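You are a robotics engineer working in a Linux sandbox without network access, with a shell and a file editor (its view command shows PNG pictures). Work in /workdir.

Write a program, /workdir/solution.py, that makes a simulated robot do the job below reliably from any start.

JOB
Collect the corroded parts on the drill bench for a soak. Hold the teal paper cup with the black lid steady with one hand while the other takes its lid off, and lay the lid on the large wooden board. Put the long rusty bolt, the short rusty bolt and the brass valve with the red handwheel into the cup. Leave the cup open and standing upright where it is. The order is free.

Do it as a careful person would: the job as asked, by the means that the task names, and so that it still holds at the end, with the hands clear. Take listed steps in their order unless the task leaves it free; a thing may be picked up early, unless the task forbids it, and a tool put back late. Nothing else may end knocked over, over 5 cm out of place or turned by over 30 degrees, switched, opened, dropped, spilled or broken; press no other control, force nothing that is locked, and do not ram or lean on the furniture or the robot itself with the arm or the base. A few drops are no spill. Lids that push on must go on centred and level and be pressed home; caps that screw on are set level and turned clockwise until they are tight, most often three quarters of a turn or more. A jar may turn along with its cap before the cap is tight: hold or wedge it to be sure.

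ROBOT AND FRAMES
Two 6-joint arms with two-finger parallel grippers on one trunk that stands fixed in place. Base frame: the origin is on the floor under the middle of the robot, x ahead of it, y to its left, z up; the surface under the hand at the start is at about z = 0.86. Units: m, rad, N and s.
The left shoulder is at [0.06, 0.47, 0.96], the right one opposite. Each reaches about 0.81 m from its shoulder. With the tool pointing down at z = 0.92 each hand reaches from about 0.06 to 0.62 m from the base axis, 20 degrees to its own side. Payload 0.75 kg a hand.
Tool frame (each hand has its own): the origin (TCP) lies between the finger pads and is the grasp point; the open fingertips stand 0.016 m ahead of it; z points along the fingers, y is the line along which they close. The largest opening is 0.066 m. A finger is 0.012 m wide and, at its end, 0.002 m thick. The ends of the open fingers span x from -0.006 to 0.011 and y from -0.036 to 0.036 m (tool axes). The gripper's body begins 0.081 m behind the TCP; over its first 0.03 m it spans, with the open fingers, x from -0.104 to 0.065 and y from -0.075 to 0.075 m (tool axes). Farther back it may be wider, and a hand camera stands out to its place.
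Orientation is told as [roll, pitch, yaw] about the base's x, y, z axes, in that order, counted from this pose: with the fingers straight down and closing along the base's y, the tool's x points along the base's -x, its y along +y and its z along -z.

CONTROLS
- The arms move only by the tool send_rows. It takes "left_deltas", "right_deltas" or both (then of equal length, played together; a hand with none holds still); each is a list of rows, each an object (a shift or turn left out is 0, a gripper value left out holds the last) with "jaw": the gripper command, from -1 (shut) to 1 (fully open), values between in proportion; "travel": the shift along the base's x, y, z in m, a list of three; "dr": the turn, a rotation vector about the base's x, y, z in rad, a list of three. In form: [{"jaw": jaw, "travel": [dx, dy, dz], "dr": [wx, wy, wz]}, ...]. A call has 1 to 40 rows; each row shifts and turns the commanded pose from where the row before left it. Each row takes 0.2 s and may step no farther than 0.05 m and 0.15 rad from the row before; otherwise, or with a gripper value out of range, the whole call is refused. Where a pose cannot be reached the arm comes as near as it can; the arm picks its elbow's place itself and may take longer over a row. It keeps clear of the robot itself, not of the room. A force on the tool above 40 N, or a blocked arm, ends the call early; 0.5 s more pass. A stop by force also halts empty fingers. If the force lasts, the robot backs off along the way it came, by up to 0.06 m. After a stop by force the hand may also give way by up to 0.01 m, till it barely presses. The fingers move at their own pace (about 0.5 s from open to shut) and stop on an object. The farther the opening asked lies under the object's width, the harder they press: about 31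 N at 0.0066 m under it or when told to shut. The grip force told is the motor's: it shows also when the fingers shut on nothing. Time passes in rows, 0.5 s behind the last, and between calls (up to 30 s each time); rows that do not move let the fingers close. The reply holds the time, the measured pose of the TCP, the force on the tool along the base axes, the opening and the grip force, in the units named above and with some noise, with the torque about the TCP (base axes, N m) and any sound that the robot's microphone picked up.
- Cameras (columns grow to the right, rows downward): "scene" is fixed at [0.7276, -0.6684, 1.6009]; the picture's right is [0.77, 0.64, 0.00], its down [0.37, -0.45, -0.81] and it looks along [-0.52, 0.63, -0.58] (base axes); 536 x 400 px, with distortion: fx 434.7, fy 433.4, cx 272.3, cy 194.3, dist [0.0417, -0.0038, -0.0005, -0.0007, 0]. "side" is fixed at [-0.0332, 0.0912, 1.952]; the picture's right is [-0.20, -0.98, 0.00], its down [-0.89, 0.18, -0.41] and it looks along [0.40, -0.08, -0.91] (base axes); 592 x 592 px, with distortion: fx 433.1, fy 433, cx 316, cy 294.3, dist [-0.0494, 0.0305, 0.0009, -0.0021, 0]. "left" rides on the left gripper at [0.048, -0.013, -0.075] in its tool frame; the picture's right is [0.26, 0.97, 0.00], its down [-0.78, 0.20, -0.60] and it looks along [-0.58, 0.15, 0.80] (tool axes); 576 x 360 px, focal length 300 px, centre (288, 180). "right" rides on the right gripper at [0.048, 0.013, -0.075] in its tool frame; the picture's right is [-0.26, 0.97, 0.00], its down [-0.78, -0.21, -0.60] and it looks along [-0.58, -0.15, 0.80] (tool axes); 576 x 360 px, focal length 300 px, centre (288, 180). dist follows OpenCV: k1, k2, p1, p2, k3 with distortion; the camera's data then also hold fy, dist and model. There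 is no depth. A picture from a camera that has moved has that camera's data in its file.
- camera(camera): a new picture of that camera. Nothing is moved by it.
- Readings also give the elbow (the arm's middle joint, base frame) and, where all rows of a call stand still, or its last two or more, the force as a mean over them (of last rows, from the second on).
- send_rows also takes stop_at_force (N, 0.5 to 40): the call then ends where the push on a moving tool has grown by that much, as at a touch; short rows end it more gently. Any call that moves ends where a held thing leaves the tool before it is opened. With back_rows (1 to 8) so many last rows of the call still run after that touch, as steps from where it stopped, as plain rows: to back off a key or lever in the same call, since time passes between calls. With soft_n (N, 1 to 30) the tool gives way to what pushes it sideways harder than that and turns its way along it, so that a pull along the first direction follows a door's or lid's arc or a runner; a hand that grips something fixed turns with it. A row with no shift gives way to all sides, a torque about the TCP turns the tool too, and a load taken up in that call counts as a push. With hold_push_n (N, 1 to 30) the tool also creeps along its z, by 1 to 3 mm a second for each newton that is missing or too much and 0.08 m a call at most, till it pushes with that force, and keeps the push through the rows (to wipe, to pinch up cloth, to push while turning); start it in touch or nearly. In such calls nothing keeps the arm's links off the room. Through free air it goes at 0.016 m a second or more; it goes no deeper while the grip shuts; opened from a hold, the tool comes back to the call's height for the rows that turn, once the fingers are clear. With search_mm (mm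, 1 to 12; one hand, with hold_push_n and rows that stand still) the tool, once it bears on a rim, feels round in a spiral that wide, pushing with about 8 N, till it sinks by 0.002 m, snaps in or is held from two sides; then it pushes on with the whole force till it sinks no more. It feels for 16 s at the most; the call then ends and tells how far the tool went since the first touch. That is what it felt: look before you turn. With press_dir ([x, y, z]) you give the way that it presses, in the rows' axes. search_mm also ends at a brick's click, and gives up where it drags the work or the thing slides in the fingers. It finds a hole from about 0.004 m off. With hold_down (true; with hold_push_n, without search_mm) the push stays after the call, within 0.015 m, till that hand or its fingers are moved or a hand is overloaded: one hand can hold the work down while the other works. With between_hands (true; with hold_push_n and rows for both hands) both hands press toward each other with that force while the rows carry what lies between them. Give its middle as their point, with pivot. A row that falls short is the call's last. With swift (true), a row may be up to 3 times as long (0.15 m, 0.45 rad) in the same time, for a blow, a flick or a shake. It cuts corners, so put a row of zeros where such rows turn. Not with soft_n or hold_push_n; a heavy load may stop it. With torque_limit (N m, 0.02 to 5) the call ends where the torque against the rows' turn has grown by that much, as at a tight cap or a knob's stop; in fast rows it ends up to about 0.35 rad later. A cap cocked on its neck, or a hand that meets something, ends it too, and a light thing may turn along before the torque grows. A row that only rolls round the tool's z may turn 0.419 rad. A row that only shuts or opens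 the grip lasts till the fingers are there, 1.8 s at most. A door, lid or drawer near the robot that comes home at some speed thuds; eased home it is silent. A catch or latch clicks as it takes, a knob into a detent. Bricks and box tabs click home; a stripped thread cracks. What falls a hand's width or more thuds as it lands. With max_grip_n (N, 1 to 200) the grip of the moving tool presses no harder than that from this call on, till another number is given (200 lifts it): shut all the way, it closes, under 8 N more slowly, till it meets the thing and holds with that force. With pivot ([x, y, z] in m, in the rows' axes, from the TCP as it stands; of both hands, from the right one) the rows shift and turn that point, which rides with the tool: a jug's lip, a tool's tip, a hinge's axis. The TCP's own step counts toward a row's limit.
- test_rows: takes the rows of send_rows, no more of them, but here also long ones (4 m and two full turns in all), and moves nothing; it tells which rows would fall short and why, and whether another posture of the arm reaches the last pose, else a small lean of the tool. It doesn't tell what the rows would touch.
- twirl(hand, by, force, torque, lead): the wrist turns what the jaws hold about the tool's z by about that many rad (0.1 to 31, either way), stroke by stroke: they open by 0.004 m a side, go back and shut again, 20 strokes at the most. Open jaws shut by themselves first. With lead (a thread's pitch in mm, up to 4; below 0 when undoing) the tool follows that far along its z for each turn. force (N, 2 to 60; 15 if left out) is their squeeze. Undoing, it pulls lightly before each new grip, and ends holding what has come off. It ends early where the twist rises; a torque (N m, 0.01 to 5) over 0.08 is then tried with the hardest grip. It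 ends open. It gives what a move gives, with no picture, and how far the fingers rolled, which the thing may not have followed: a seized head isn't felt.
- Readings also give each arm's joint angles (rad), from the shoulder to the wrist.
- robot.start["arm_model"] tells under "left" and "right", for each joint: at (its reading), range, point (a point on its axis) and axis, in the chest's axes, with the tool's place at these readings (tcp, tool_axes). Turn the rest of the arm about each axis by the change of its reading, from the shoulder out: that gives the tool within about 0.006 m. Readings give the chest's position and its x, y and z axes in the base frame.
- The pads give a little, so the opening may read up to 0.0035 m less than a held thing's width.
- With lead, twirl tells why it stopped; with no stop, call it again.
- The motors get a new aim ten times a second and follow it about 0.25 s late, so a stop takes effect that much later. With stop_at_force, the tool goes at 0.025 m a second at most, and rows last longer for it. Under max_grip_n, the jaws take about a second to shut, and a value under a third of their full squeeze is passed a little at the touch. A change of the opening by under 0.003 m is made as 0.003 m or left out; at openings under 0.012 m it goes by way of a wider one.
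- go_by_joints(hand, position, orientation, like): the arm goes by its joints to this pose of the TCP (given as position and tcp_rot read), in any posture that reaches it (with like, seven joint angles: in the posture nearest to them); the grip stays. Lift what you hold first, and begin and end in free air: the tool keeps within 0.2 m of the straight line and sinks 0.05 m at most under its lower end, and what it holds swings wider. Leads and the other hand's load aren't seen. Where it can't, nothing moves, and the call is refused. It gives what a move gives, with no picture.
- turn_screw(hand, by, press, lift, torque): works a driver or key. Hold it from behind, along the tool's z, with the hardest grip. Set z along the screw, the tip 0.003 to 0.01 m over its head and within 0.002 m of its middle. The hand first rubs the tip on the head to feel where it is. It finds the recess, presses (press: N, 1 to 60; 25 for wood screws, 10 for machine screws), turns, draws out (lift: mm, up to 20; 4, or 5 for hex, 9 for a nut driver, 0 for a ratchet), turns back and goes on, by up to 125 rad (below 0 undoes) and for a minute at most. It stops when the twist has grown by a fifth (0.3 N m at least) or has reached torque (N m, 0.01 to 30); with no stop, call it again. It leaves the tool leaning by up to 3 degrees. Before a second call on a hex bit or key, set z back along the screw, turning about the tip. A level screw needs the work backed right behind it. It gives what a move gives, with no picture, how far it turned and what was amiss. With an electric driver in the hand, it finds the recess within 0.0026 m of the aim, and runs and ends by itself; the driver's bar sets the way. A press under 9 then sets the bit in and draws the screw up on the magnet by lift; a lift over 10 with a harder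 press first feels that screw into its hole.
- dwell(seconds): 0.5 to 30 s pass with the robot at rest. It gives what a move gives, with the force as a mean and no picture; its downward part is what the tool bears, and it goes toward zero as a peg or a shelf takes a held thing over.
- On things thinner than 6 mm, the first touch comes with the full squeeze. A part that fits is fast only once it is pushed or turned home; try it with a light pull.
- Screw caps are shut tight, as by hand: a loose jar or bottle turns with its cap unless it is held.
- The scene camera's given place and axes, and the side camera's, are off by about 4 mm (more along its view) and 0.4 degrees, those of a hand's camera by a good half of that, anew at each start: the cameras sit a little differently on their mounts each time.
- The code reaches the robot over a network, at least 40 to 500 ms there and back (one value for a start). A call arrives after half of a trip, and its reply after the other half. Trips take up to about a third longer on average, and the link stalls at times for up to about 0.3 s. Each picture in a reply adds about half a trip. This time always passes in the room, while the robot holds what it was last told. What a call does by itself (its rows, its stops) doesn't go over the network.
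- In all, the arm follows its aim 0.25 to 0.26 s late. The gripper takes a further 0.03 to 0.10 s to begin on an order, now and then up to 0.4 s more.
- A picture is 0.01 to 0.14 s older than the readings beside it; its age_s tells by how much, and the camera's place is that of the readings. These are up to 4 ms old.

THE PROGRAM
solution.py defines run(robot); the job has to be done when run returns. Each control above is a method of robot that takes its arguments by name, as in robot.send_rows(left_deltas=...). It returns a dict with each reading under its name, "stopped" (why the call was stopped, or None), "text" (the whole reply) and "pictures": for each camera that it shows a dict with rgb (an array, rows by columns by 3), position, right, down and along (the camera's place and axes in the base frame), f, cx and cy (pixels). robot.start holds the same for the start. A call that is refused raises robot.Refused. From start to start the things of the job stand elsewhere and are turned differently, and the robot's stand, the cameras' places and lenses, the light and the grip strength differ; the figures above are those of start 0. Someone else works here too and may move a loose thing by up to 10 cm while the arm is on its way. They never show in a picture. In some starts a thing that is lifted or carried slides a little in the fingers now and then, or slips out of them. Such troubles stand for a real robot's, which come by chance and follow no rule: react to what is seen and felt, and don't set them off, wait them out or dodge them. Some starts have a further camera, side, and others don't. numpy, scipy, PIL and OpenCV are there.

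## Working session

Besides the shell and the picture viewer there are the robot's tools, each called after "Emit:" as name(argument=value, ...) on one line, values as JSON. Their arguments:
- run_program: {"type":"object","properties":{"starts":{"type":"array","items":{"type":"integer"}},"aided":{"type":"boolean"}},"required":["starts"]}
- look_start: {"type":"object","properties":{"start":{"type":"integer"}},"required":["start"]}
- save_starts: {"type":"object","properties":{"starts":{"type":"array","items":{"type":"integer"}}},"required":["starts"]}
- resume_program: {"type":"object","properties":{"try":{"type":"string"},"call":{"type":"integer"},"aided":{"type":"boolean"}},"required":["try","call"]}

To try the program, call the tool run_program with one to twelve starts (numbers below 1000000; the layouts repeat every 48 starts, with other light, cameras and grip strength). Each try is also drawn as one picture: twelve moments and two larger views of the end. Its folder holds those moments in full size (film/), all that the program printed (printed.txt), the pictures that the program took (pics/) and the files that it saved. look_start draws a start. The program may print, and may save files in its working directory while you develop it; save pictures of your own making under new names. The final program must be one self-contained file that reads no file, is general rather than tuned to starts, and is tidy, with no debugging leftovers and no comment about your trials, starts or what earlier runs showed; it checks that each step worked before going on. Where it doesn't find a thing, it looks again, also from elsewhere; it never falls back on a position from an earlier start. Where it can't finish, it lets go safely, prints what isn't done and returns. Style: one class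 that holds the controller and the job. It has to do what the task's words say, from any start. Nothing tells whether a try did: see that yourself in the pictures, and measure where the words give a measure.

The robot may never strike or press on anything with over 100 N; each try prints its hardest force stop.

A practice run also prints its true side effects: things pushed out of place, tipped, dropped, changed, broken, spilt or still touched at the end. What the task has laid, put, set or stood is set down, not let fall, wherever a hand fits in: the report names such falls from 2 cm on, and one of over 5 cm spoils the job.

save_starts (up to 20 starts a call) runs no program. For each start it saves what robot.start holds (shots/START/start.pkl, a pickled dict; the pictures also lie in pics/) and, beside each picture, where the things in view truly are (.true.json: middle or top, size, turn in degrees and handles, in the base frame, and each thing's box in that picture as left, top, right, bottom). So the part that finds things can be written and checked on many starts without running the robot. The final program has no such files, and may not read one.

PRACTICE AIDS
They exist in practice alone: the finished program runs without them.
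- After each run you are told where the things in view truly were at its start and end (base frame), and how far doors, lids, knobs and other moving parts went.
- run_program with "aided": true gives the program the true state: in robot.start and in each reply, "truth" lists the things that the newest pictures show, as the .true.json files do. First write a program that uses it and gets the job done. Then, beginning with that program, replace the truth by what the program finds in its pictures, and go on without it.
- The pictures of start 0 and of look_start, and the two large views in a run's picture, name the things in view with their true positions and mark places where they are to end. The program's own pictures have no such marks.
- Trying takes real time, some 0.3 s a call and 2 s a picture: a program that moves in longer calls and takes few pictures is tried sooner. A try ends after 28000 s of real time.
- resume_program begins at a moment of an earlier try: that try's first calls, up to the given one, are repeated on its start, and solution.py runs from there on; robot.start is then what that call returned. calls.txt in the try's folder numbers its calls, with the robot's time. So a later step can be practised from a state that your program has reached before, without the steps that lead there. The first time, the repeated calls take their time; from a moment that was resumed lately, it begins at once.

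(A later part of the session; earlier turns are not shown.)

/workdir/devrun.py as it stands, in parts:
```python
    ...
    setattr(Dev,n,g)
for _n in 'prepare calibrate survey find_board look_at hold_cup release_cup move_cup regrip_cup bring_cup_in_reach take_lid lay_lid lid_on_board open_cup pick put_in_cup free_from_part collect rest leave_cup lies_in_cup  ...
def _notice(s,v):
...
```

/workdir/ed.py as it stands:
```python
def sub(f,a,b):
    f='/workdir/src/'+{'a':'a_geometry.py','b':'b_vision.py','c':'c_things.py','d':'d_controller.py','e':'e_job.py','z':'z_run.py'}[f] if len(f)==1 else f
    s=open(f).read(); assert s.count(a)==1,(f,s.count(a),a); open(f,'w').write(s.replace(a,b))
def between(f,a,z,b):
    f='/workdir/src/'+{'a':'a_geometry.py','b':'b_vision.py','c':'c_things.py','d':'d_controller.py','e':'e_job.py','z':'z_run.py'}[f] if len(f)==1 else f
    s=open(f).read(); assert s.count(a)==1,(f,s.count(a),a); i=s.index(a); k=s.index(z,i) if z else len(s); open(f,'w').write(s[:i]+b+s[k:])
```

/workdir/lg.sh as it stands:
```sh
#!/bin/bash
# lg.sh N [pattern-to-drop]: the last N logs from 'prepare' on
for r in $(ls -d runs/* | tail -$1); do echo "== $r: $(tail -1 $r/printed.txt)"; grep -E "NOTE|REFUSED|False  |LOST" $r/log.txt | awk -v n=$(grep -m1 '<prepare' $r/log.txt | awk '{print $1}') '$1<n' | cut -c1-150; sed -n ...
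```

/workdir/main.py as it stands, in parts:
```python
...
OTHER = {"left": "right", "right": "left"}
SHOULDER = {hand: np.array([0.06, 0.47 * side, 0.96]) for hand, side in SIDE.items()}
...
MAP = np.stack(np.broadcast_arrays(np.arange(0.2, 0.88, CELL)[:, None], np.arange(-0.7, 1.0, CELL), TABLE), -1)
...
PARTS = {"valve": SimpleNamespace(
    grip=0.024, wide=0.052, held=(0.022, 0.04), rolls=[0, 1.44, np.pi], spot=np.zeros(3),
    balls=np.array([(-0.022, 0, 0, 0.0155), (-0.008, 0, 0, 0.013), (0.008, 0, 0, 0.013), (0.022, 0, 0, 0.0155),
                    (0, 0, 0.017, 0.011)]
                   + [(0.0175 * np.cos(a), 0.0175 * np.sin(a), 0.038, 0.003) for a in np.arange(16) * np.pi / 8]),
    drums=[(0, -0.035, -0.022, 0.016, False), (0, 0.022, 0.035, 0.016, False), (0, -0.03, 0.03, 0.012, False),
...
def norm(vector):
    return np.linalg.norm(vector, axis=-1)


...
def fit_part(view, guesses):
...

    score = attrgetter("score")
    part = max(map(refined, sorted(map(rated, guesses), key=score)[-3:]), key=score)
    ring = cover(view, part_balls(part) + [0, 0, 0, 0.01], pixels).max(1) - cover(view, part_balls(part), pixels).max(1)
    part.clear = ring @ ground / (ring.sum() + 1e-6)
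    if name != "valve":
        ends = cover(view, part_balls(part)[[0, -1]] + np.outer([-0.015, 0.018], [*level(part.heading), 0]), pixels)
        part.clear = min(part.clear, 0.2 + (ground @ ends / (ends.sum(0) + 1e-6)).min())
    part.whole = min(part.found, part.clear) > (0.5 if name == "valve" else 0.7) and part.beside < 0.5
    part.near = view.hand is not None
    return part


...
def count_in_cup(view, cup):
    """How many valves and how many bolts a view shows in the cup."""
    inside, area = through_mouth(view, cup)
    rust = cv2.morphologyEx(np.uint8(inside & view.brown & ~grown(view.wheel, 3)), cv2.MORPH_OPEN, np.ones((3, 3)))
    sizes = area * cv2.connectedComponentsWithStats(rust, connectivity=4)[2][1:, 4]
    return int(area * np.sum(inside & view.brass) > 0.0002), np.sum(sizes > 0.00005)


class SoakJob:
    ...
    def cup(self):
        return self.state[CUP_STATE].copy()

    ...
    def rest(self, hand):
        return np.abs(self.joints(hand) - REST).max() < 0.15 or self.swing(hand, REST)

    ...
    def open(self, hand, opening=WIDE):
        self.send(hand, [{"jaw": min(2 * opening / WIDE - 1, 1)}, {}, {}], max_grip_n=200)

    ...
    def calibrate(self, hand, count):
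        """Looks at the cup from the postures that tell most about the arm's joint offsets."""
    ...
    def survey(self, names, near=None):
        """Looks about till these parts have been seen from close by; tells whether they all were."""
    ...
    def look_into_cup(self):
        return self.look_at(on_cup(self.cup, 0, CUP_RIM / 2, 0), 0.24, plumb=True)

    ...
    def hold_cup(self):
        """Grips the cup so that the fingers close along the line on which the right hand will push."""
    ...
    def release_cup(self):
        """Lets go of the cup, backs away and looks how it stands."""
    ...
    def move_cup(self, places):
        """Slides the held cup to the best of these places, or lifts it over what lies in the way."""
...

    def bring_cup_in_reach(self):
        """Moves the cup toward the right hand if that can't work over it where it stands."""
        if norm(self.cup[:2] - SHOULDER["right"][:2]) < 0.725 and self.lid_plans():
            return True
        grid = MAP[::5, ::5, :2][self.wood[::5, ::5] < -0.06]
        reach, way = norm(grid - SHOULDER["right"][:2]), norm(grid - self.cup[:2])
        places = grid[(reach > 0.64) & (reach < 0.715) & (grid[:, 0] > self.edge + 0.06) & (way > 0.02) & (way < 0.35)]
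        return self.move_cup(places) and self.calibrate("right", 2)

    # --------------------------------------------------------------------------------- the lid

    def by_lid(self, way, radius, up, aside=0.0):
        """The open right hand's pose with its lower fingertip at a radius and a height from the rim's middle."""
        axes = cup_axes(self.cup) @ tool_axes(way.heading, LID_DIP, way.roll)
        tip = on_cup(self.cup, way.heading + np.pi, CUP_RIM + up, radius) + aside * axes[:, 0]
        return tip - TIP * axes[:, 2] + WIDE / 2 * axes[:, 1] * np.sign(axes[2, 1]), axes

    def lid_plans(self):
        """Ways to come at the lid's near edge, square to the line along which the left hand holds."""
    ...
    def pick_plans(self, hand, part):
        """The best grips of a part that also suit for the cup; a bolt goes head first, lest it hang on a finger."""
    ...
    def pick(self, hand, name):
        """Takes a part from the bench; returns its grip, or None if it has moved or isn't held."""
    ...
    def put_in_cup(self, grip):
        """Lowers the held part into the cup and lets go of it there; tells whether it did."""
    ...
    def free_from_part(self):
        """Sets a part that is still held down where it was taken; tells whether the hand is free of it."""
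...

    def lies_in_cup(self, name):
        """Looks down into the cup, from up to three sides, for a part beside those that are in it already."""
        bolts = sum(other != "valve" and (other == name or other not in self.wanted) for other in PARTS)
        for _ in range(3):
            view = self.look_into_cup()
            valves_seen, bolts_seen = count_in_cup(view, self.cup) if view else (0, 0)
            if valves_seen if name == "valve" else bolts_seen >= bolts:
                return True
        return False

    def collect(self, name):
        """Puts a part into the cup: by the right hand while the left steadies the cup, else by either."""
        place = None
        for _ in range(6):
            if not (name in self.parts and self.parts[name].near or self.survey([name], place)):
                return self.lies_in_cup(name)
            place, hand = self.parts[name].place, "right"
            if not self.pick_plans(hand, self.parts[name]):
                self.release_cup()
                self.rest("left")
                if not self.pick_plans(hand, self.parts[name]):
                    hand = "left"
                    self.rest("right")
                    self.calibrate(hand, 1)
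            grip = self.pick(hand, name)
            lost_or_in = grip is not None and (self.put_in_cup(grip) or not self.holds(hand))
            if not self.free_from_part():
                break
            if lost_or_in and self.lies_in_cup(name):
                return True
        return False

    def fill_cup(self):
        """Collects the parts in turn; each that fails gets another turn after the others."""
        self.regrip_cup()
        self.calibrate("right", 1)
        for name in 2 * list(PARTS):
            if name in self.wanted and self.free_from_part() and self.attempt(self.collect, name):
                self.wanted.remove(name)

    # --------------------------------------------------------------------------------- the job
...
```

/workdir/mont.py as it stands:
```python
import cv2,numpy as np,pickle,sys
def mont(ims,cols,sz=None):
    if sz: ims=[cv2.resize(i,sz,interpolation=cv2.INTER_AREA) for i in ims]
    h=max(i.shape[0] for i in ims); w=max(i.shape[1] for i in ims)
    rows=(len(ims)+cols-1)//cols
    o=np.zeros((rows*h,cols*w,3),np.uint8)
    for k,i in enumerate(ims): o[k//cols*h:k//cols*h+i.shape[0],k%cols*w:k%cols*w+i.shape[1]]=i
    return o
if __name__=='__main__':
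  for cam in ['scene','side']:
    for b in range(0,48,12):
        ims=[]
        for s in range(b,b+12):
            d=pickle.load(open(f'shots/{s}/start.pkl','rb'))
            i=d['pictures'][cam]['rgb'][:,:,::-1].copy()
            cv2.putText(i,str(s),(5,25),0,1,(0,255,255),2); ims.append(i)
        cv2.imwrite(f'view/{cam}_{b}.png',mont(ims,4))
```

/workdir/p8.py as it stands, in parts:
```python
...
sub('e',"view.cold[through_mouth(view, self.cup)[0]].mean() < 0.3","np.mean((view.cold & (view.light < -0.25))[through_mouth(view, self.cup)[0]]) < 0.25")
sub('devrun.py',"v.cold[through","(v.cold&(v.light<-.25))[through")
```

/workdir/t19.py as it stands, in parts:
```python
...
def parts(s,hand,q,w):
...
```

```bash
cd /workdir && for r in runs/057_start{120,143,108}; do echo == $r; sed -n '/<lid_on_board/,$p' $r/log.txt | grep -E "shows|INCUP|<pick|<put_in|NOTE|ERROR|END|SLID|<survey\(\['|free_from" | sed -E 's/ from [0-9]+//; s/  +/ /g; s/\{end[^}]*\}/{}/' | cut -c1-150; done; grep -hE "END" runs/057*/log.txt | cut -c1-230
```

```text
== runs/057_start120
152 240 <pick(right,valve) {} cup[417,143,941]y-171t0 valve[399,-180,973]y133t1
159 252 SLID valve 9 dip 23.0 q [52. 47. 20.] F 10.0
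170 270 <put_in_cup({}) True cup[417,143,941]y-170t0 valve[418,145,926]y49t86
171 272 <free_from_part() True cup[417,143,941]y-170t0 valve[418,146,924]y55t86
175 278 shows right 1 0 [-31,-89,135] cold 0.03
175 278 INCUP 175 -109 v[-3,0,920]y62t85
192 308 <pick(right,long bolt) {} cup[417,143,941]y-170t0 long bolt[296,-31,958]y-113t3
203 325 <put_in_cup({}) True cup[418,142,941]y-170t0 long bolt[431,131,920]y73t90
204 326 <free_from_part() True cup[418,142,941]y-170t0 long bolt[431,131,920]y74t90
207 330 shows right 1 1 [-32,-88,136] cold 0.02
207 330 INCUP 207 -109 v[-3,0,910]y75t85 l[6,16,920]y79t90
222 354 NOTE send_rows stopped in row 5 (right hand): the held thing left []
223 356 <pick(right,short bolt) None cup[418,142,941]y-170t0 short bolt[411,-58,868]y-6t4
224 358 <free_from_part() True cup[418,142,941]y-170t0 short bolt[411,-58,868]y-6t4
229 363 <survey(['short bolt'],[410,-56]) True 
244 387 <pick(right,short bolt) {} cup[418,142,941]y-170t0 short bolt[418,-79,974]y-7t3
246 393 NOTE send_rows ['right hand out of reach, approached as far as the ']
254 403 NOTE send_rows ['heard: thud']
255 406 <put_in_cup({}) True cup[418,142,941]y-169t0 short bolt[401,137,905]y-172t90
256 407 <free_from_part() True cup[418,142,941]y-169t0 short bolt[401,137,905]y-174t90
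261 414 shows right 1 1 [-31,-90,141] cold 0.0
264 417 shows right 1 1 [-33,-90,136] cold 0.01
267 420 shows right 1 1 [-31,-89,137] cold 0.01
267 420 INCUP 267 -109 v[-3,0,910]y75t85 l[6,17,920]y-178t90 s[10,-14,905]y-176t90
324 487 <survey(['short bolt'],[414,-61]) False 
328 495 shows right 1 1 [-34,-86,140] cold 0.04
331 498 shows right 1 1 [-34,-87,139] cold 0.03
334 500 shows right 1 1 [-31,-91,139] cold 0.04
334 500 INCUP 334 -109 v[-3,0,910]y75t85 l[6,17,920]y-170t90 s[11,-14,905]y-177t90
389 567 <survey(['short bolt'],None) False 
393 575 shows right 1 2 [-29,-85,140] cold 0.03
393 575 INCUP 393 -109 v[-3,0,910]y75t85 l[6,17,920]y-167t90 s[11,-14,905]y-174t90
420 616 END [] cpu49 cup[452,183,941]y-167t0 lid[550,-140,898]y161t0 valve[453,186,910]y78t85 long bolt[466,173,920]y105t90 short bolt[436,178,905]y12
== runs/057_start143
149 241 NOTE send_rows stopped in row 1 (right hand): the force on the to []
154 250 <pick(right,valve) None cup[298,196,941]y85t0 valve[344,-149,888]y-122t0
155 253 <free_from_part() True cup[298,196,941]y85t0 valve[344,-149,888]y-122t0
161 260 <survey(['valve'],[329,-225]) True 
175 287 <pick(right,valve) {} cup[298,196,941]y85t0 valve[359,-179,975]y-121t0
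176 289 NOTE go_by_joints stopped (right hand): the held thing left the tool ['heard: thud'] [368,-42,1032] [49. 11. 89. 20. 46. 27.] [-1.3, -1.2, -1.
183 303 <put_in_cup({}) False cup[298,196,941]y85t0 valve[381,-41,881]y-7t60
184 305 <free_from_part() True cup[298,196,941]y85t0 valve[381,-41,881]y-7t60
188 311 shows right 0 0 [-13,-92,143] cold 0.08
191 314 shows right 0 0 [-12,-91,137] cold 0.08
194 317 shows right 0 0 [-11,-91,139] cold 0.08
194 317 INCUP 194 0 v[83,-237,881]y-7t60
200 327 <survey(['valve'],[350,-146]) True 
217 357 <pick(right,valve) {} cup[298,196,941]y85t0 valve[408,-81,944]y-10t80
226 373 SLID valve 46 dip 64.0 q [ 59. -121. -20.] F 27.0
226 373 <put_in_cup({}) False cup[298,196,941]y85t0 valve[302,216,1076]y-100t92
239 400 <free_from_part() True cup[298,196,941]y85t0 valve[380,-40,878]y-7t81
245 413 <survey(['valve'],[384,-51]) True 
260 440 <pick(right,valve) {} cup[298,196,941]y85t0 valve[347,-58,946]y-5t89
267 452 SLID valve 31 dip 57.0 q [52. 27. 29.] F 14.0
267 452 <put_in_cup({}) False cup[298,196,941]y85t0 valve[298,205,1069]y83t91
278 475 <free_from_part() True cup[298,196,941]y85t0 valve[383,-39,877]y-3t84
284 481 <survey(['valve'],[383,-51]) True 
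299 507 <pick(right,valve) {} cup[298,196,941]y85t0 valve[351,-59,955]y-3t84
308 521 SLID valve 14 dip 32.0 q [52. 28. 29.] F 11.0
318 540 <put_in_cup({}) True cup[298,196,941]y84t0 valve[294,196,923]y1t85
319 543 <free_from_part() True cup[298,196,941]y84t0 valve[294,196,922]y1t85
323 549 shows right 1 0 [-13,-91,139] cold 0.11
323 549 INCUP 323 -16 v[-4,-1,922]y0t85
342 585 <pick(right,long bolt) {} cup[298,196,941]y84t0 long bolt[379,-16,954]y23t3
353 606 NOTE send_rows ['heard: thud']
354 608 <put_in_cup({}) True cup[298,197,941]y85t0 long bolt[306,211,920]y-96t90
355 610 <free_from_part() True cup[298,197,941]y85t0 long bolt[306,211,920]y-101t90
359 615 shows right 1 1 [-12,-91,140] cold 0.12
359 615 INCUP 359 -16 v[-3,-1,917]y-3t85 l[4,16,920]y-115t90
375 644 <pick(right,short bolt) {} cup[298,196,941]y85t0 short bolt[319,-134,954]y-69t4
384 660 NOTE send_rows ['heard: thud']
385 662 <put_in_cup({}) True cup[298,196,941]y85t0 short bolt[301,180,905]y-95t90
386 664 <free_from_part() True cup[298,196,941]y85t0 short bolt[301,180,905]y-103t90
390 670 shows right 1 1 [-13,-91,139] cold 0.11
393 673 shows right 1 1 [-12,-91,137] cold 0.11
396 676 shows right 1 1 [-12,-93,140] cold 0.1
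396 676 INCUP 396 -16 v[-4,-1,911]y-5t85 l[4,16,920]y97t90 s[7,-15,905]y-113t90
436 725 <survey(['short bolt'],[296,-100]) True 
456 759 <pick(left,short bolt) None cup[297,196,941]y87t0 short bolt[301,180,905]y119t90
466 775 <pick(left,short bolt) None cup[297,196,941]y87t0 short bolt[301,180,905]y119t90
476 791 <pick(left,short bolt) None cup[297,196,941]y87t0 short bolt[301,180,905]y119t90
487 807 <pick(left,short bolt) None cup[297,196,941]y87t0 short bolt[301,180,905]y119t90
495 820 <pick(left,short bolt) None cup[297,196,941]y87t0 short bolt[301,180,905]y119t90
505 836 <pick(left,short bolt) None cup[297,196,941]y87t0 short bolt[301,180,905]y119t90
515 852 <pick(left,short bolt) None cup[297,196,941]y87t0 short bolt[301,180,905]y119t90
525 868 <pick(left,short bolt) None cup[297,196,941]y87t0 short bolt[301,180,905]y119t90
535 884 <pick(left,short bolt) None cup[297,196,941]y87t0 short bolt[301,180,905]y119t90
545 900 <pick(left,short bolt) None cup[297,196,941]y87t0 short bolt[301,180,905]y119t90
555 916 <pick(left,short bolt) None cup[297,196,941]y87t0 short bolt[301,180,905]y119t90
597 980 END ['short bolt'] cpu101 cup[323,209,941]y85t0 lid[556,-151,898]y10t0 valve[320,210,910]y-5t85 long bolt[331,224,920]y-72t90 short bolt[327,1
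== runs/057_start108
139 194 <pick(right,valve) {} cup[435,124,941]y80t0 valve[341,-337,972]y118t7
149 205 SLID valve 9 dip 23.0 q [ 54. -130. -20.] F 22.0
162 224 <put_in_cup({}) True cup[436,124,941]y79t0 valve[437,126,926]y-122t85
163 226 <free_from_part() True cup[436,124,941]y79t0 valve[437,126,925]y-121t85
167 231 shows right 1 0 [-38,-89,147] cold 0.0
167 231 INCUP 167 -111 v[-3,0,922]y-119t85
174 243 <pick(right,long bolt) None cup[436,123,941]y79t0 long bolt[286,-120,868]y58t3
175 245 <free_from_part() True cup[436,123,941]y79t0 long bolt[286,-120,868]y58t3
180 250 <pick(right,long bolt) None cup[436,123,941]y79t0 long bolt[286,-120,868]y58t3
181 253 <free_from_part() True cup[436,123,941]y79t0 long bolt[286,-120,868]y58t3
195 272 <pick(right,long bolt) {} cup[436,123,941]y79t0 long bolt[319,-111,957]y58t3
205 287 <put_in_cup({}) True cup[436,123,941]y79t0 long bolt[449,111,920]y-74t90
206 288 <free_from_part() True cup[436,123,941]y79t0 long bolt[449,111,920]y-96t90
212 298 shows right 1 1 [-38,-88,151] cold 0.01
212 298 INCUP 212 -111 v[-3,0,911]y-114t85 l[6,16,920]y-47t90
224 322 <pick(right,short bolt) {} cup[436,123,941]y79t0 short bolt[406,-117,952]y101t4
235 339 <put_in_cup({}) True cup[436,123,941]y79t0 short bolt[421,116,905]y51t90
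236 340 <free_from_part() True cup[436,123,941]y79t0 short bolt[421,116,905]y42t90
240 346 shows right 1 1 [-38,-87,146] cold 0.01
243 348 shows right 1 1 [-36,-89,145] cold 0.02
246 350 shows right 1 1 [-37,-89,148] cold 0.01
246 350 INCUP 246 -111 v[-4,1,910]y-114t85 l[7,17,920]y-28t90 s[12,-11,905]y48t90
305 410 <survey(['short bolt'],[400,-120]) False 
309 416 shows right 1 1 [-35,-87,146] cold 0.03
312 418 shows right 1 1 [-37,-88,144] cold 0.03
315 420 shows right 1 1 [-37,-89,147] cold 0.04
315 420 INCUP 315 -111 v[-4,1,910]y-114t85 l[7,17,920]y46t90 s[12,-11,905]y55t90
371 478 <survey(['short bolt'],None) False 
375 483 shows right 1 1 [-36,-89,147] cold 0.04
378 486 shows right 1 1 [-37,-88,147] cold 0.03
381 488 shows right 1 1 [-37,-89,150] cold 0.05
381 488 INCUP 381 -111 v[-4,1,910]y-114t85 l[7,17,920]y54t90 s[12,-11,905]y58t90
397 511 END ['short bolt'] cpu44 cup[436,123,941]y79t0 lid[547,-50,898]y35t0 valve[438,126,910]y-114t85 long bolt[449,110,920]y52t90 short bolt[421,11
397   511 END ['short bolt'] cpu44 cup[436,123,941]y79t0 lid[547,-50,898]y35t0 valve[438,126,910]y-114t85 long bolt[449,110,920]y52t90 short bolt[421,116,905]y49t90
420   616 END [] cpu49 cup[452,183,941]y-167t0 lid[550,-140,898]y161t0 valve[453,186,910]y78t85 long bolt[466,173,920]y105t90 short bolt[436,178,905]y120t90
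289   444 END [] cpu35 cup[413,305,941]y54t0 lid[556,-110,898]y9t0 valve[415,308,910]y67t85 long bolt[424,292,920]y49t90 short bolt[396,306,905]y49t90
275   415 END [] cpu32 cup[440,266,941]y-120t0 lid[551,-57,898]y-152t0 valve[440,269,911]y-107t85 long bolt[459,269,921]y61t79 short bolt[423,264,905]y78t90
275   407 END [] cpu32 cup[448,349,941]y-136t0 lid[578,-35,898]y172t0 valve[448,352,910]y-98t85 long bolt[460,339,918]y59t111 short bolt[431,345,905]y141t90
313   474 END [] cpu40 cup[399,248,941]y158t0 lid[575,-146,898]y136t0 valve[400,251,910]y68t85 long bolt[421,250,920]y-104t85 short bolt[383,248,905]y71t90
269   386 END [] cpu36 cup[381,187,941]y-53t0 lid[547,-147,898]y-117t0 valve[382,189,911]y63t85 long bolt[398,183,920]y44t81 short bolt[364,196,906]y94t80
597   980 END ['short bolt'] cpu101 cup[323,209,941]y85t0 lid[556,-151,898]y10t0 valve[320,210,910]y-5t85 long bolt[331,224,920]y-72t90 short bolt[327,194,905]y106t90
```

```bash
cd /workdir && sed -n '/^396 /,/^467 /p' runs/057_start143/log.txt | grep -vE "<rest|<look_at|w0.[0-9]+ *$" | cut -c1-170 | head -30; cat vv.py; cat vl.py
```

```text
396   676   shows right 1 1 [-12,-93,140] cold 0.1
396   676  <lies_in_cup(short bolt) False from 386 cup[298,196,941]y85t0 short bolt[301,180,905]y-113t90
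396   676  INCUP 396 -16 v[-4,-1,911]y-5t85 l[4,16,920]y97t90 s[7,-15,905]y-113t90
436   725    notice right w0.076 s:[201,-503]-61d f0.71m0.28b0.09c0.91
436   725  <survey(['short bolt'],[296,-100]) True from 396 
440   733   sight left True False [299,199,941] [0.3 0. ] cup[297,196,941]y87t0
440   733  <release_cup() None from 436 cup[297,196,941]y87t0 short bolt[301,180,905]y119t90
456   759   sight left True False [299,199,941] [0.2 0.1] cup[297,196,941]y87t0
456   759  <calibrate(left,1) True from 452 
456   759  <pick(left,short bolt) None from 456 cup[297,196,941]y87t0 short bolt[301,180,905]y119t90
456   759  <release_cup() None from 456 cup[297,196,941]y87t0 short bolt[301,180,905]y119t90
463   771   sight left False False [299,199,941] [0.2 0.1] cup[297,196,941]y87t0
466   775   sight left True False [299,199,941] [0.2 0. ] cup[297,196,941]y87t0
466   775  <calibrate(left,1) True from 459 
466   775  <pick(left,short bolt) None from 466 cup[297,196,941]y87t0 short bolt[301,180,905]y119t90
466   775  <release_cup() None from 466 cup[297,196,941]y87t0 short bolt[301,180,905]y119t90
473   786   sight left False False [299,199,941] [0.2 0. ] cup[297,196,941]y87t0
476   791   sight left True False [299,199,941] [0.2 0. ] cup[297,196,941]y87t0
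476   791  <calibrate(left,1) True from 469 
476   791  <pick(left,short bolt) None from 476 cup[297,196,941]y87t0 short bolt[301,180,905]y119t90
476   791  <release_cup() None from 476 cup[297,196,941]y87t0 short bolt[301,180,905]y119t90
483   802   sight left False False [299,199,941] [0.2 0. ] cup[297,196,941]y87t0
487   807   sight left True False [298,199,941] [ 0.2 -0. ] cup[297,196,941]y87t0
487   807  <calibrate(left,1) True from 479 
487   807  <pick(left,short bolt) None from 487 cup[297,196,941]y87t0 short bolt[301,180,905]y119t90
487   807  <release_cup() None from 487 cup[297,196,941]y87t0 short bolt[301,180,905]y119t90
495   820   sight left True False [299,199,941] [0.2 0. ] cup[297,196,941]y87t0
495   820  <calibrate(left,1) True from 491 
495   820  <pick(left,short bolt) None from 495 cup[297,196,941]y87t0 short bolt[301,180,905]y119t90
495   820 <collect(short bolt) False from 359 cup[297,196,941]y87t0 short bolt[301,180,905]y119t90
"""vv.py RUN:n,n,.. ... : montage of the program's views by call number"""
import sys,pickle,cv2,glob,os,numpy as np
from mont import mont
ims=[]
for a in sys.argv[1:]:
    run,ns=a.split(':'); run=sorted(glob.glob(f'runs/{run}*'))[-1]; ns=list(map(int,ns.split(',')))
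    vs=pickle.load(open(run+'/views.pkl','rb'))
    for n in ns:
        v=min(vs,key=lambda v:abs(v['n']-n)); i=v['rgb'][...,::-1].copy(); i=(255*(i/255.)**.8).astype(np.uint8)
        s=float(os.environ.get('S',.7)); i=cv2.resize(i,None,fx=s,fy=s,interpolation=cv2.INTER_AREA)
        cv2.putText(i,f"{run[-3:]} {v['n']}",(5,18),0,.6,(0,255,255),2); ims.append(i)
cv2.imwrite('view/c.png',mont(ims,int(os.environ.get('C',4))))
from devrun import *
from mont import mont
def load(run):
    run=sorted(glob.glob(f'runs/{run}*'))[-1]
    V=[SimpleNamespace(**v) for v in pickle.load(open(f'{run}/views.pkl','rb'))]
    C=pickle.load(open(f'{run}/colours.pkl','rb'))
    for v in V:
        v.rgb=v.rgb.astype(np.float32); colours=bench_colours(v); bench=np.median(C.get(v.camera,[BENCH_COLOUR]),0)
        balance(v,bench*(np.median(colours[:,1])/bench[1] if len(colours)>100 else 1))
    return V
def at(V,n): return min(V,key=lambda v:abs(v.n-n))
def bgr(v): return v.rgb[...,::-1].astype(np.uint8).copy()
def save(ims,c=3,s=1): cv2.imwrite('view/c.png',mont([cv2.resize(i,None,fx=s,fy=s,interpolation=cv2.INTER_AREA) for i in ims],c))
```

```bash
cd /workdir && S=0.75 C=3 python vv.py 057_start143:436,390,212 057_start120:261,393 057_start108:240
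```

```text
(no output)
```

View /workdir/view/c.png

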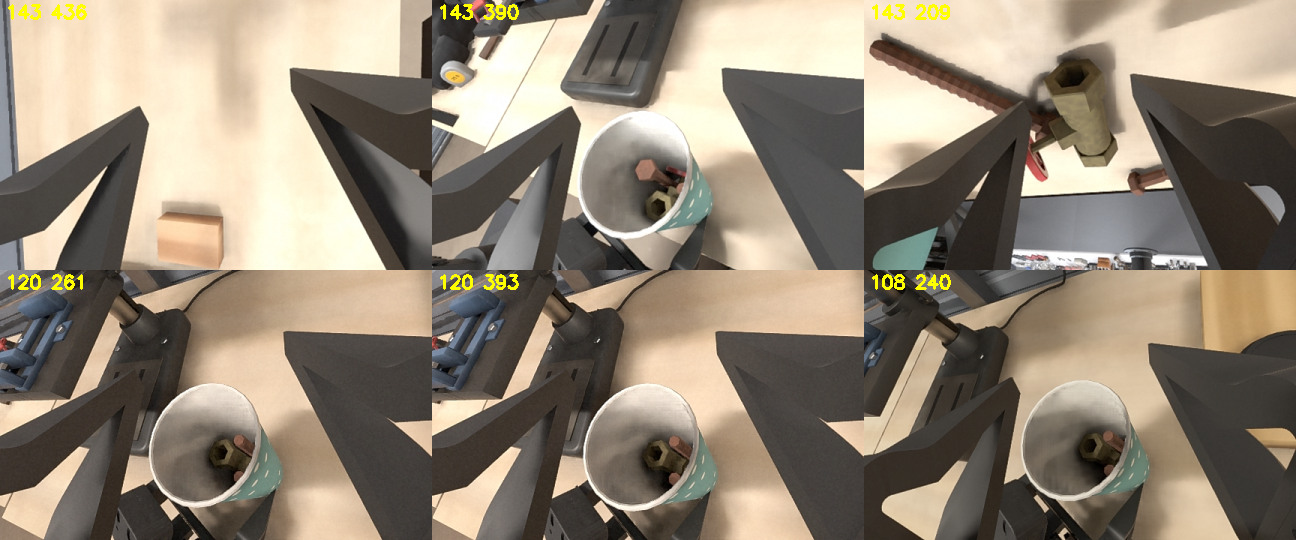

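```bash
cd /workdir && python - <<'EOF'
import re,glob,numpy as np
rows=[]
for f in sorted(glob.glob('runs/05[1-7]*/log.txt')):
    for l in open(f):
        m=re.search(r'notice (\w+)',l)
        if not m: continue
        for k in re.finditer(r'([vls]):\[(-?\d+),(-?\d+)\](-?\d+)d(?: r\d)? f([\d.]+)m([\d.]+)b([\d.]+)c([\d.]+)',l):
            f_,m_,b_,c_=map(float,k.groups()[4:]); err=np.hypot(int(k[2]),int(k[3]))
            if min(f_,c_)>(.5 if k[1]=='v' else .7) and b_<.5: rows.append((k[1],m[1] in('left','right'),err,f_,m_,b_,c_,f[5:18],l.split()[0]))
for kind in ('v','ls'):
  for hand in (True,False):
    r=[x for x in rows if x[0] in kind and x[1]==hand]; good=np.array([x[3:7] for x in r if x[2]<30])
    print(kind,hand,len(good),'f',np.percentile(good[:,0],[1,5,50]),'m',np.percentile(good[:,1],[50,90,95,99,100]))
    for x in r:
        if x[2]>=30: print('   ',x)
EOF
```

```text
v True 87 f [0.7004 0.733  0.87  ] m [0.06   0.104  0.197  0.2128 0.23  ]
v False 27 f [0.5178 0.567  0.8   ] m [0.08   0.146  0.254  0.2974 0.3   ]
ls True 122 f [0.8321 0.86   0.92  ] m [0.06 0.1  0.11 0.12 0.13]
    ('s', True, np.float64(541.6733332923081), 0.71, 0.28, 0.09, 0.91, '057_start143/', '436')
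ls False 48 f [0.7647 0.78   0.845 ] m [0.13   0.21   0.2165 0.23   0.23  ]
    ('s', False, np.float64(601.0998253202208), 0.88, 0.12, 0.22, 0.87, '053_start103/', '224')
    ('s', False, np.float64(498.8596997152606), 0.89, 0.11, 0.18, 0.91, '055_start131/', '295')
```

```bash
cd /workdir && python - <<'EOF'
from ed import *
sub('c','''    part.whole = min(part.found, part.clear) > (0.5 if name == "valve" else 0.7) and part.beside < 0.5
''','''    least, most = (0.5, 0.4) if name == "valve" else (0.7, 0.2)
    part.whole = min(part.found, part.clear) > least and part.missed < most and part.beside < 0.5
''')
between('e','''    def bring_cup_in_reach(self):''','''    # --------------------------------------------------------------------------------- the lid''','''    def work_places(self):
        """Other places for the cup that both hands reach."""
        grid = MAP[::5, ::5, :2][self.wood[::5, ::5] < -0.06]
        reach, way = norm(grid - SHOULDER["right"][:2]), norm(grid - self.cup[:2])
        return grid[(reach > 0.64) & (reach < 0.715) & (grid[:, 0] > self.edge + 0.06) & (way > 0.02) & (way < 0.35)]

    def bring_cup_in_reach(self):
        """Moves the cup toward the right hand if that can't work over it where it stands."""
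        if norm(self.cup[:2] - SHOULDER["right"][:2]) < 0.725 and self.lid_plans():
            return True
        return self.move_cup(self.work_places()) and self.calibrate("right", 2)

''')
between('e','''    def lies_in_cup(self, name):''','''    def fill_cup(self):''','''    def lies_in_cup(self, name):
        """Looks down into the cup, by either hand if need be, for a part beside those that are in it already."""
        bolts = sum(other != "valve" and (other == name or other not in self.wanted) for other in PARTS)
        for _ in range(4):
            view = self.look_into_cup()
            valves_seen, bolts_seen = count_in_cup(view, self.cup) if view else (0, 0)
            if valves_seen if name == "valve" else bolts_seen >= bolts:
                return True
            self.release_cup()
            self.rest("right")
        return False

    def hand_for(self, part):
        """The hand to take a part: the right while the left steadies the cup, else either.

        If neither can, the cup is moved out of the way and the part has to be looked at again.
        """
        if self.pick_plans("right", part):
            return "right"
        self.release_cup()
        for hand in ("right", "left"):
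            self.rest(OTHER[hand])
            if self.pick_plans(hand, part):
                self.calibrate(hand, 1)
                return hand
        if norm(part.place - self.cup[:2]) < 0.13 and self.hold_cup():
            self.move_cup(self.work_places())
        part.near = False
        return None

    def collect(self, name):
        """Finds a part and puts it into the cup; tells whether it is seen there."""
        place = None
        for _ in range(6):
            if not (name in self.parts and self.parts[name].near or self.survey([name], place)):
                return self.lies_in_cup(name)
            place, hand = self.parts[name].place, self.hand_for(self.parts[name])
            put = hand and self.pick(hand, name) and self.put_in_cup(self.grip)
            if not self.free_from_part():
                break
            if put and self.lies_in_cup(name):
                return True
        return False

''')
sub('devrun.py',"put_in_cup free_from_part collect","put_in_cup free_from_part hand_for collect")
EOF
sed -i 's/<collect|drill|/<collect|<free_from_part\\(\\) True|<hand_for.* right |drill|/' lg.sh; python -c "import devrun"; sed -n '/^217 /,/^319 /p' runs/057_start143/log.txt | grep -E "notice|closed|inhand|<pick|SLID|hover" | grep -vE "w0.[0-9]+ *$" | cut -c1-170;  sed -n '/^196 /,/^217 /p' runs/057_start143/log.txt | grep -E "notice|closed|inhand|<pick|SLID|hover" | grep -vE "w0.[0-9]+ *$" | cut -c1-170
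```

```text
217   357  <pick(right,valve) {end=3.14 roll=0.00 tilt=0.25 lean=0.17} from 200 cup[298,196,941]y85t0 valve[408,-81,944]y-10t80
220   365   inhand valve send_rows [-22,-10,28] op 0.0274 32.1 dip 3 xup 0.95 t 73
226   373   SLID valve 46 dip 64.0 q [  59. -121.  -20.] F 27.0
236   394   inhand valve send_rows [-33,-10,15] op 0.0274 32.0 dip 73 xup -0.25 t 81
245   413    notice right w0.080 v:[3,-11]3d r1 f0.89m0.04b0.11c0.60 l:[5,3]2d f0.62m0.01b0.10c0.20 s:[5,1]0d f0.77m0.06b0.05c0.20
250   423   notice right w0.080 v:[-3,-9]4d r1 f0.88m0.04b0.21c0.49 l:[2,2]3d f0.86m0.02b0.24c0.21
253   427   notice right w0.080 v:[-3,-9]4d r1 f0.75m0.03b0.17c0.50 l:[2,0]-4d f0.48m0.01b0.05c0.20 s:[5,6]0d f0.31m0.00b0.05c0.14
257   435   inhand valve send_rows [-25,8,15] op 0.0281 32.2 dip 61 xup -0.48 t 81
258   436   closed r [351,-47,880] F [-7. -6. 10.] op 0.0281 32.3 cup[298,196,941]y85t0 valve[380,-41,878]y-6t81
259   438   inhand valve send_rows [-19,9,25] op 0.0274 32.0 dip 62 xup -0.47 t 90
260   440  <pick(right,valve) {end=0.00 roll=0.00 tilt=0.50 lean=0.00} from 245 cup[298,196,941]y85t0 valve[347,-58,946]y-5t89
262   446   inhand valve send_rows [-28,13,23] op 0.0274 31.6 dip 15 xup 0.97 t 89
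267   452   SLID valve 31 dip 57.0 q [52. 27. 29.] F 14.0
284   481    notice right w0.076 v:[3,-10]3d r1 f0.89m0.06b0.10c0.72 l:[3,1]1d f0.92m0.03b0.15c0.84 s:[5,0]0d f0.67m0.08b0.02c0.69
289   490   notice right w0.076 v:[-2,-10]0d r1 f0.89m0.05b0.19c0.58 l:[5,3]1d f0.74m0.02b0.17c0.20
291   493   notice right w0.076 v:[-2,-10]0d r1 f0.77m0.03b0.19c0.49 l:[0,3]1d f0.70m0.01b0.19c0.20
296   502   inhand valve send_rows [-23,9,15] op 0.0274 31.7 dip 61 xup -0.49 t 84
297   503   closed r [356,-47,879] F [-2.  7. 12.] op 0.0274 31.4 cup[298,196,941]y85t0 valve[384,-39,877]y-3t84
299   507  <pick(right,valve) {end=0.00 roll=0.00 tilt=0.50 lean=0.00} from 284 cup[298,196,941]y85t0 valve[351,-59,955]y-3t84
308   521   SLID valve 14 dip 32.0 q [52. 28. 29.] F 11.0
312   526   hover valve 1 dip 33.0 q [44. 21. 37.] F 12.0
200   327    notice right w0.076 v:[3,-10]1d r1 f0.87m0.10b0.11c0.82 l:[2,1]0d f0.74m0.11b0.07c0.86 s:[5,3]0d f0.88m0.10b0.03c0.99
205   337   notice right w0.076 v:[8,-11]1d r1 f0.82m0.06b0.13c0.51 l:[7,4]-1d f0.86m0.07b0.04c0.73 s:[4,5]0d f0.52m0.03b0.28c0.20
209   343   notice right w0.076 v:[10,-10]1d r1 f0.77m0.04b0.12c0.47 l:[6,4]-2d f0.75m0.06b0.04c0.20
214   352   inhand valve send_rows [-36,-9,11] op 0.03 32.4 dip 73 xup -0.24 t 61
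215   353   closed r [416,-55,881] F [-6. -8.  6.] op 0.03 31.8 cup[298,196,941]y85t0 valve[380,-42,881]y-8t61
216   354   inhand valve send_rows [-31,-8,26] op 0.0281 31.9 dip 73 xup -0.25 t 74
217   357  <pick(right,valve) {end=3.14 roll=0.00 tilt=0.25 lean=0.17} from 200 cup[298,196,941]y85t0 valve[408,-81,944]y-10t80
```

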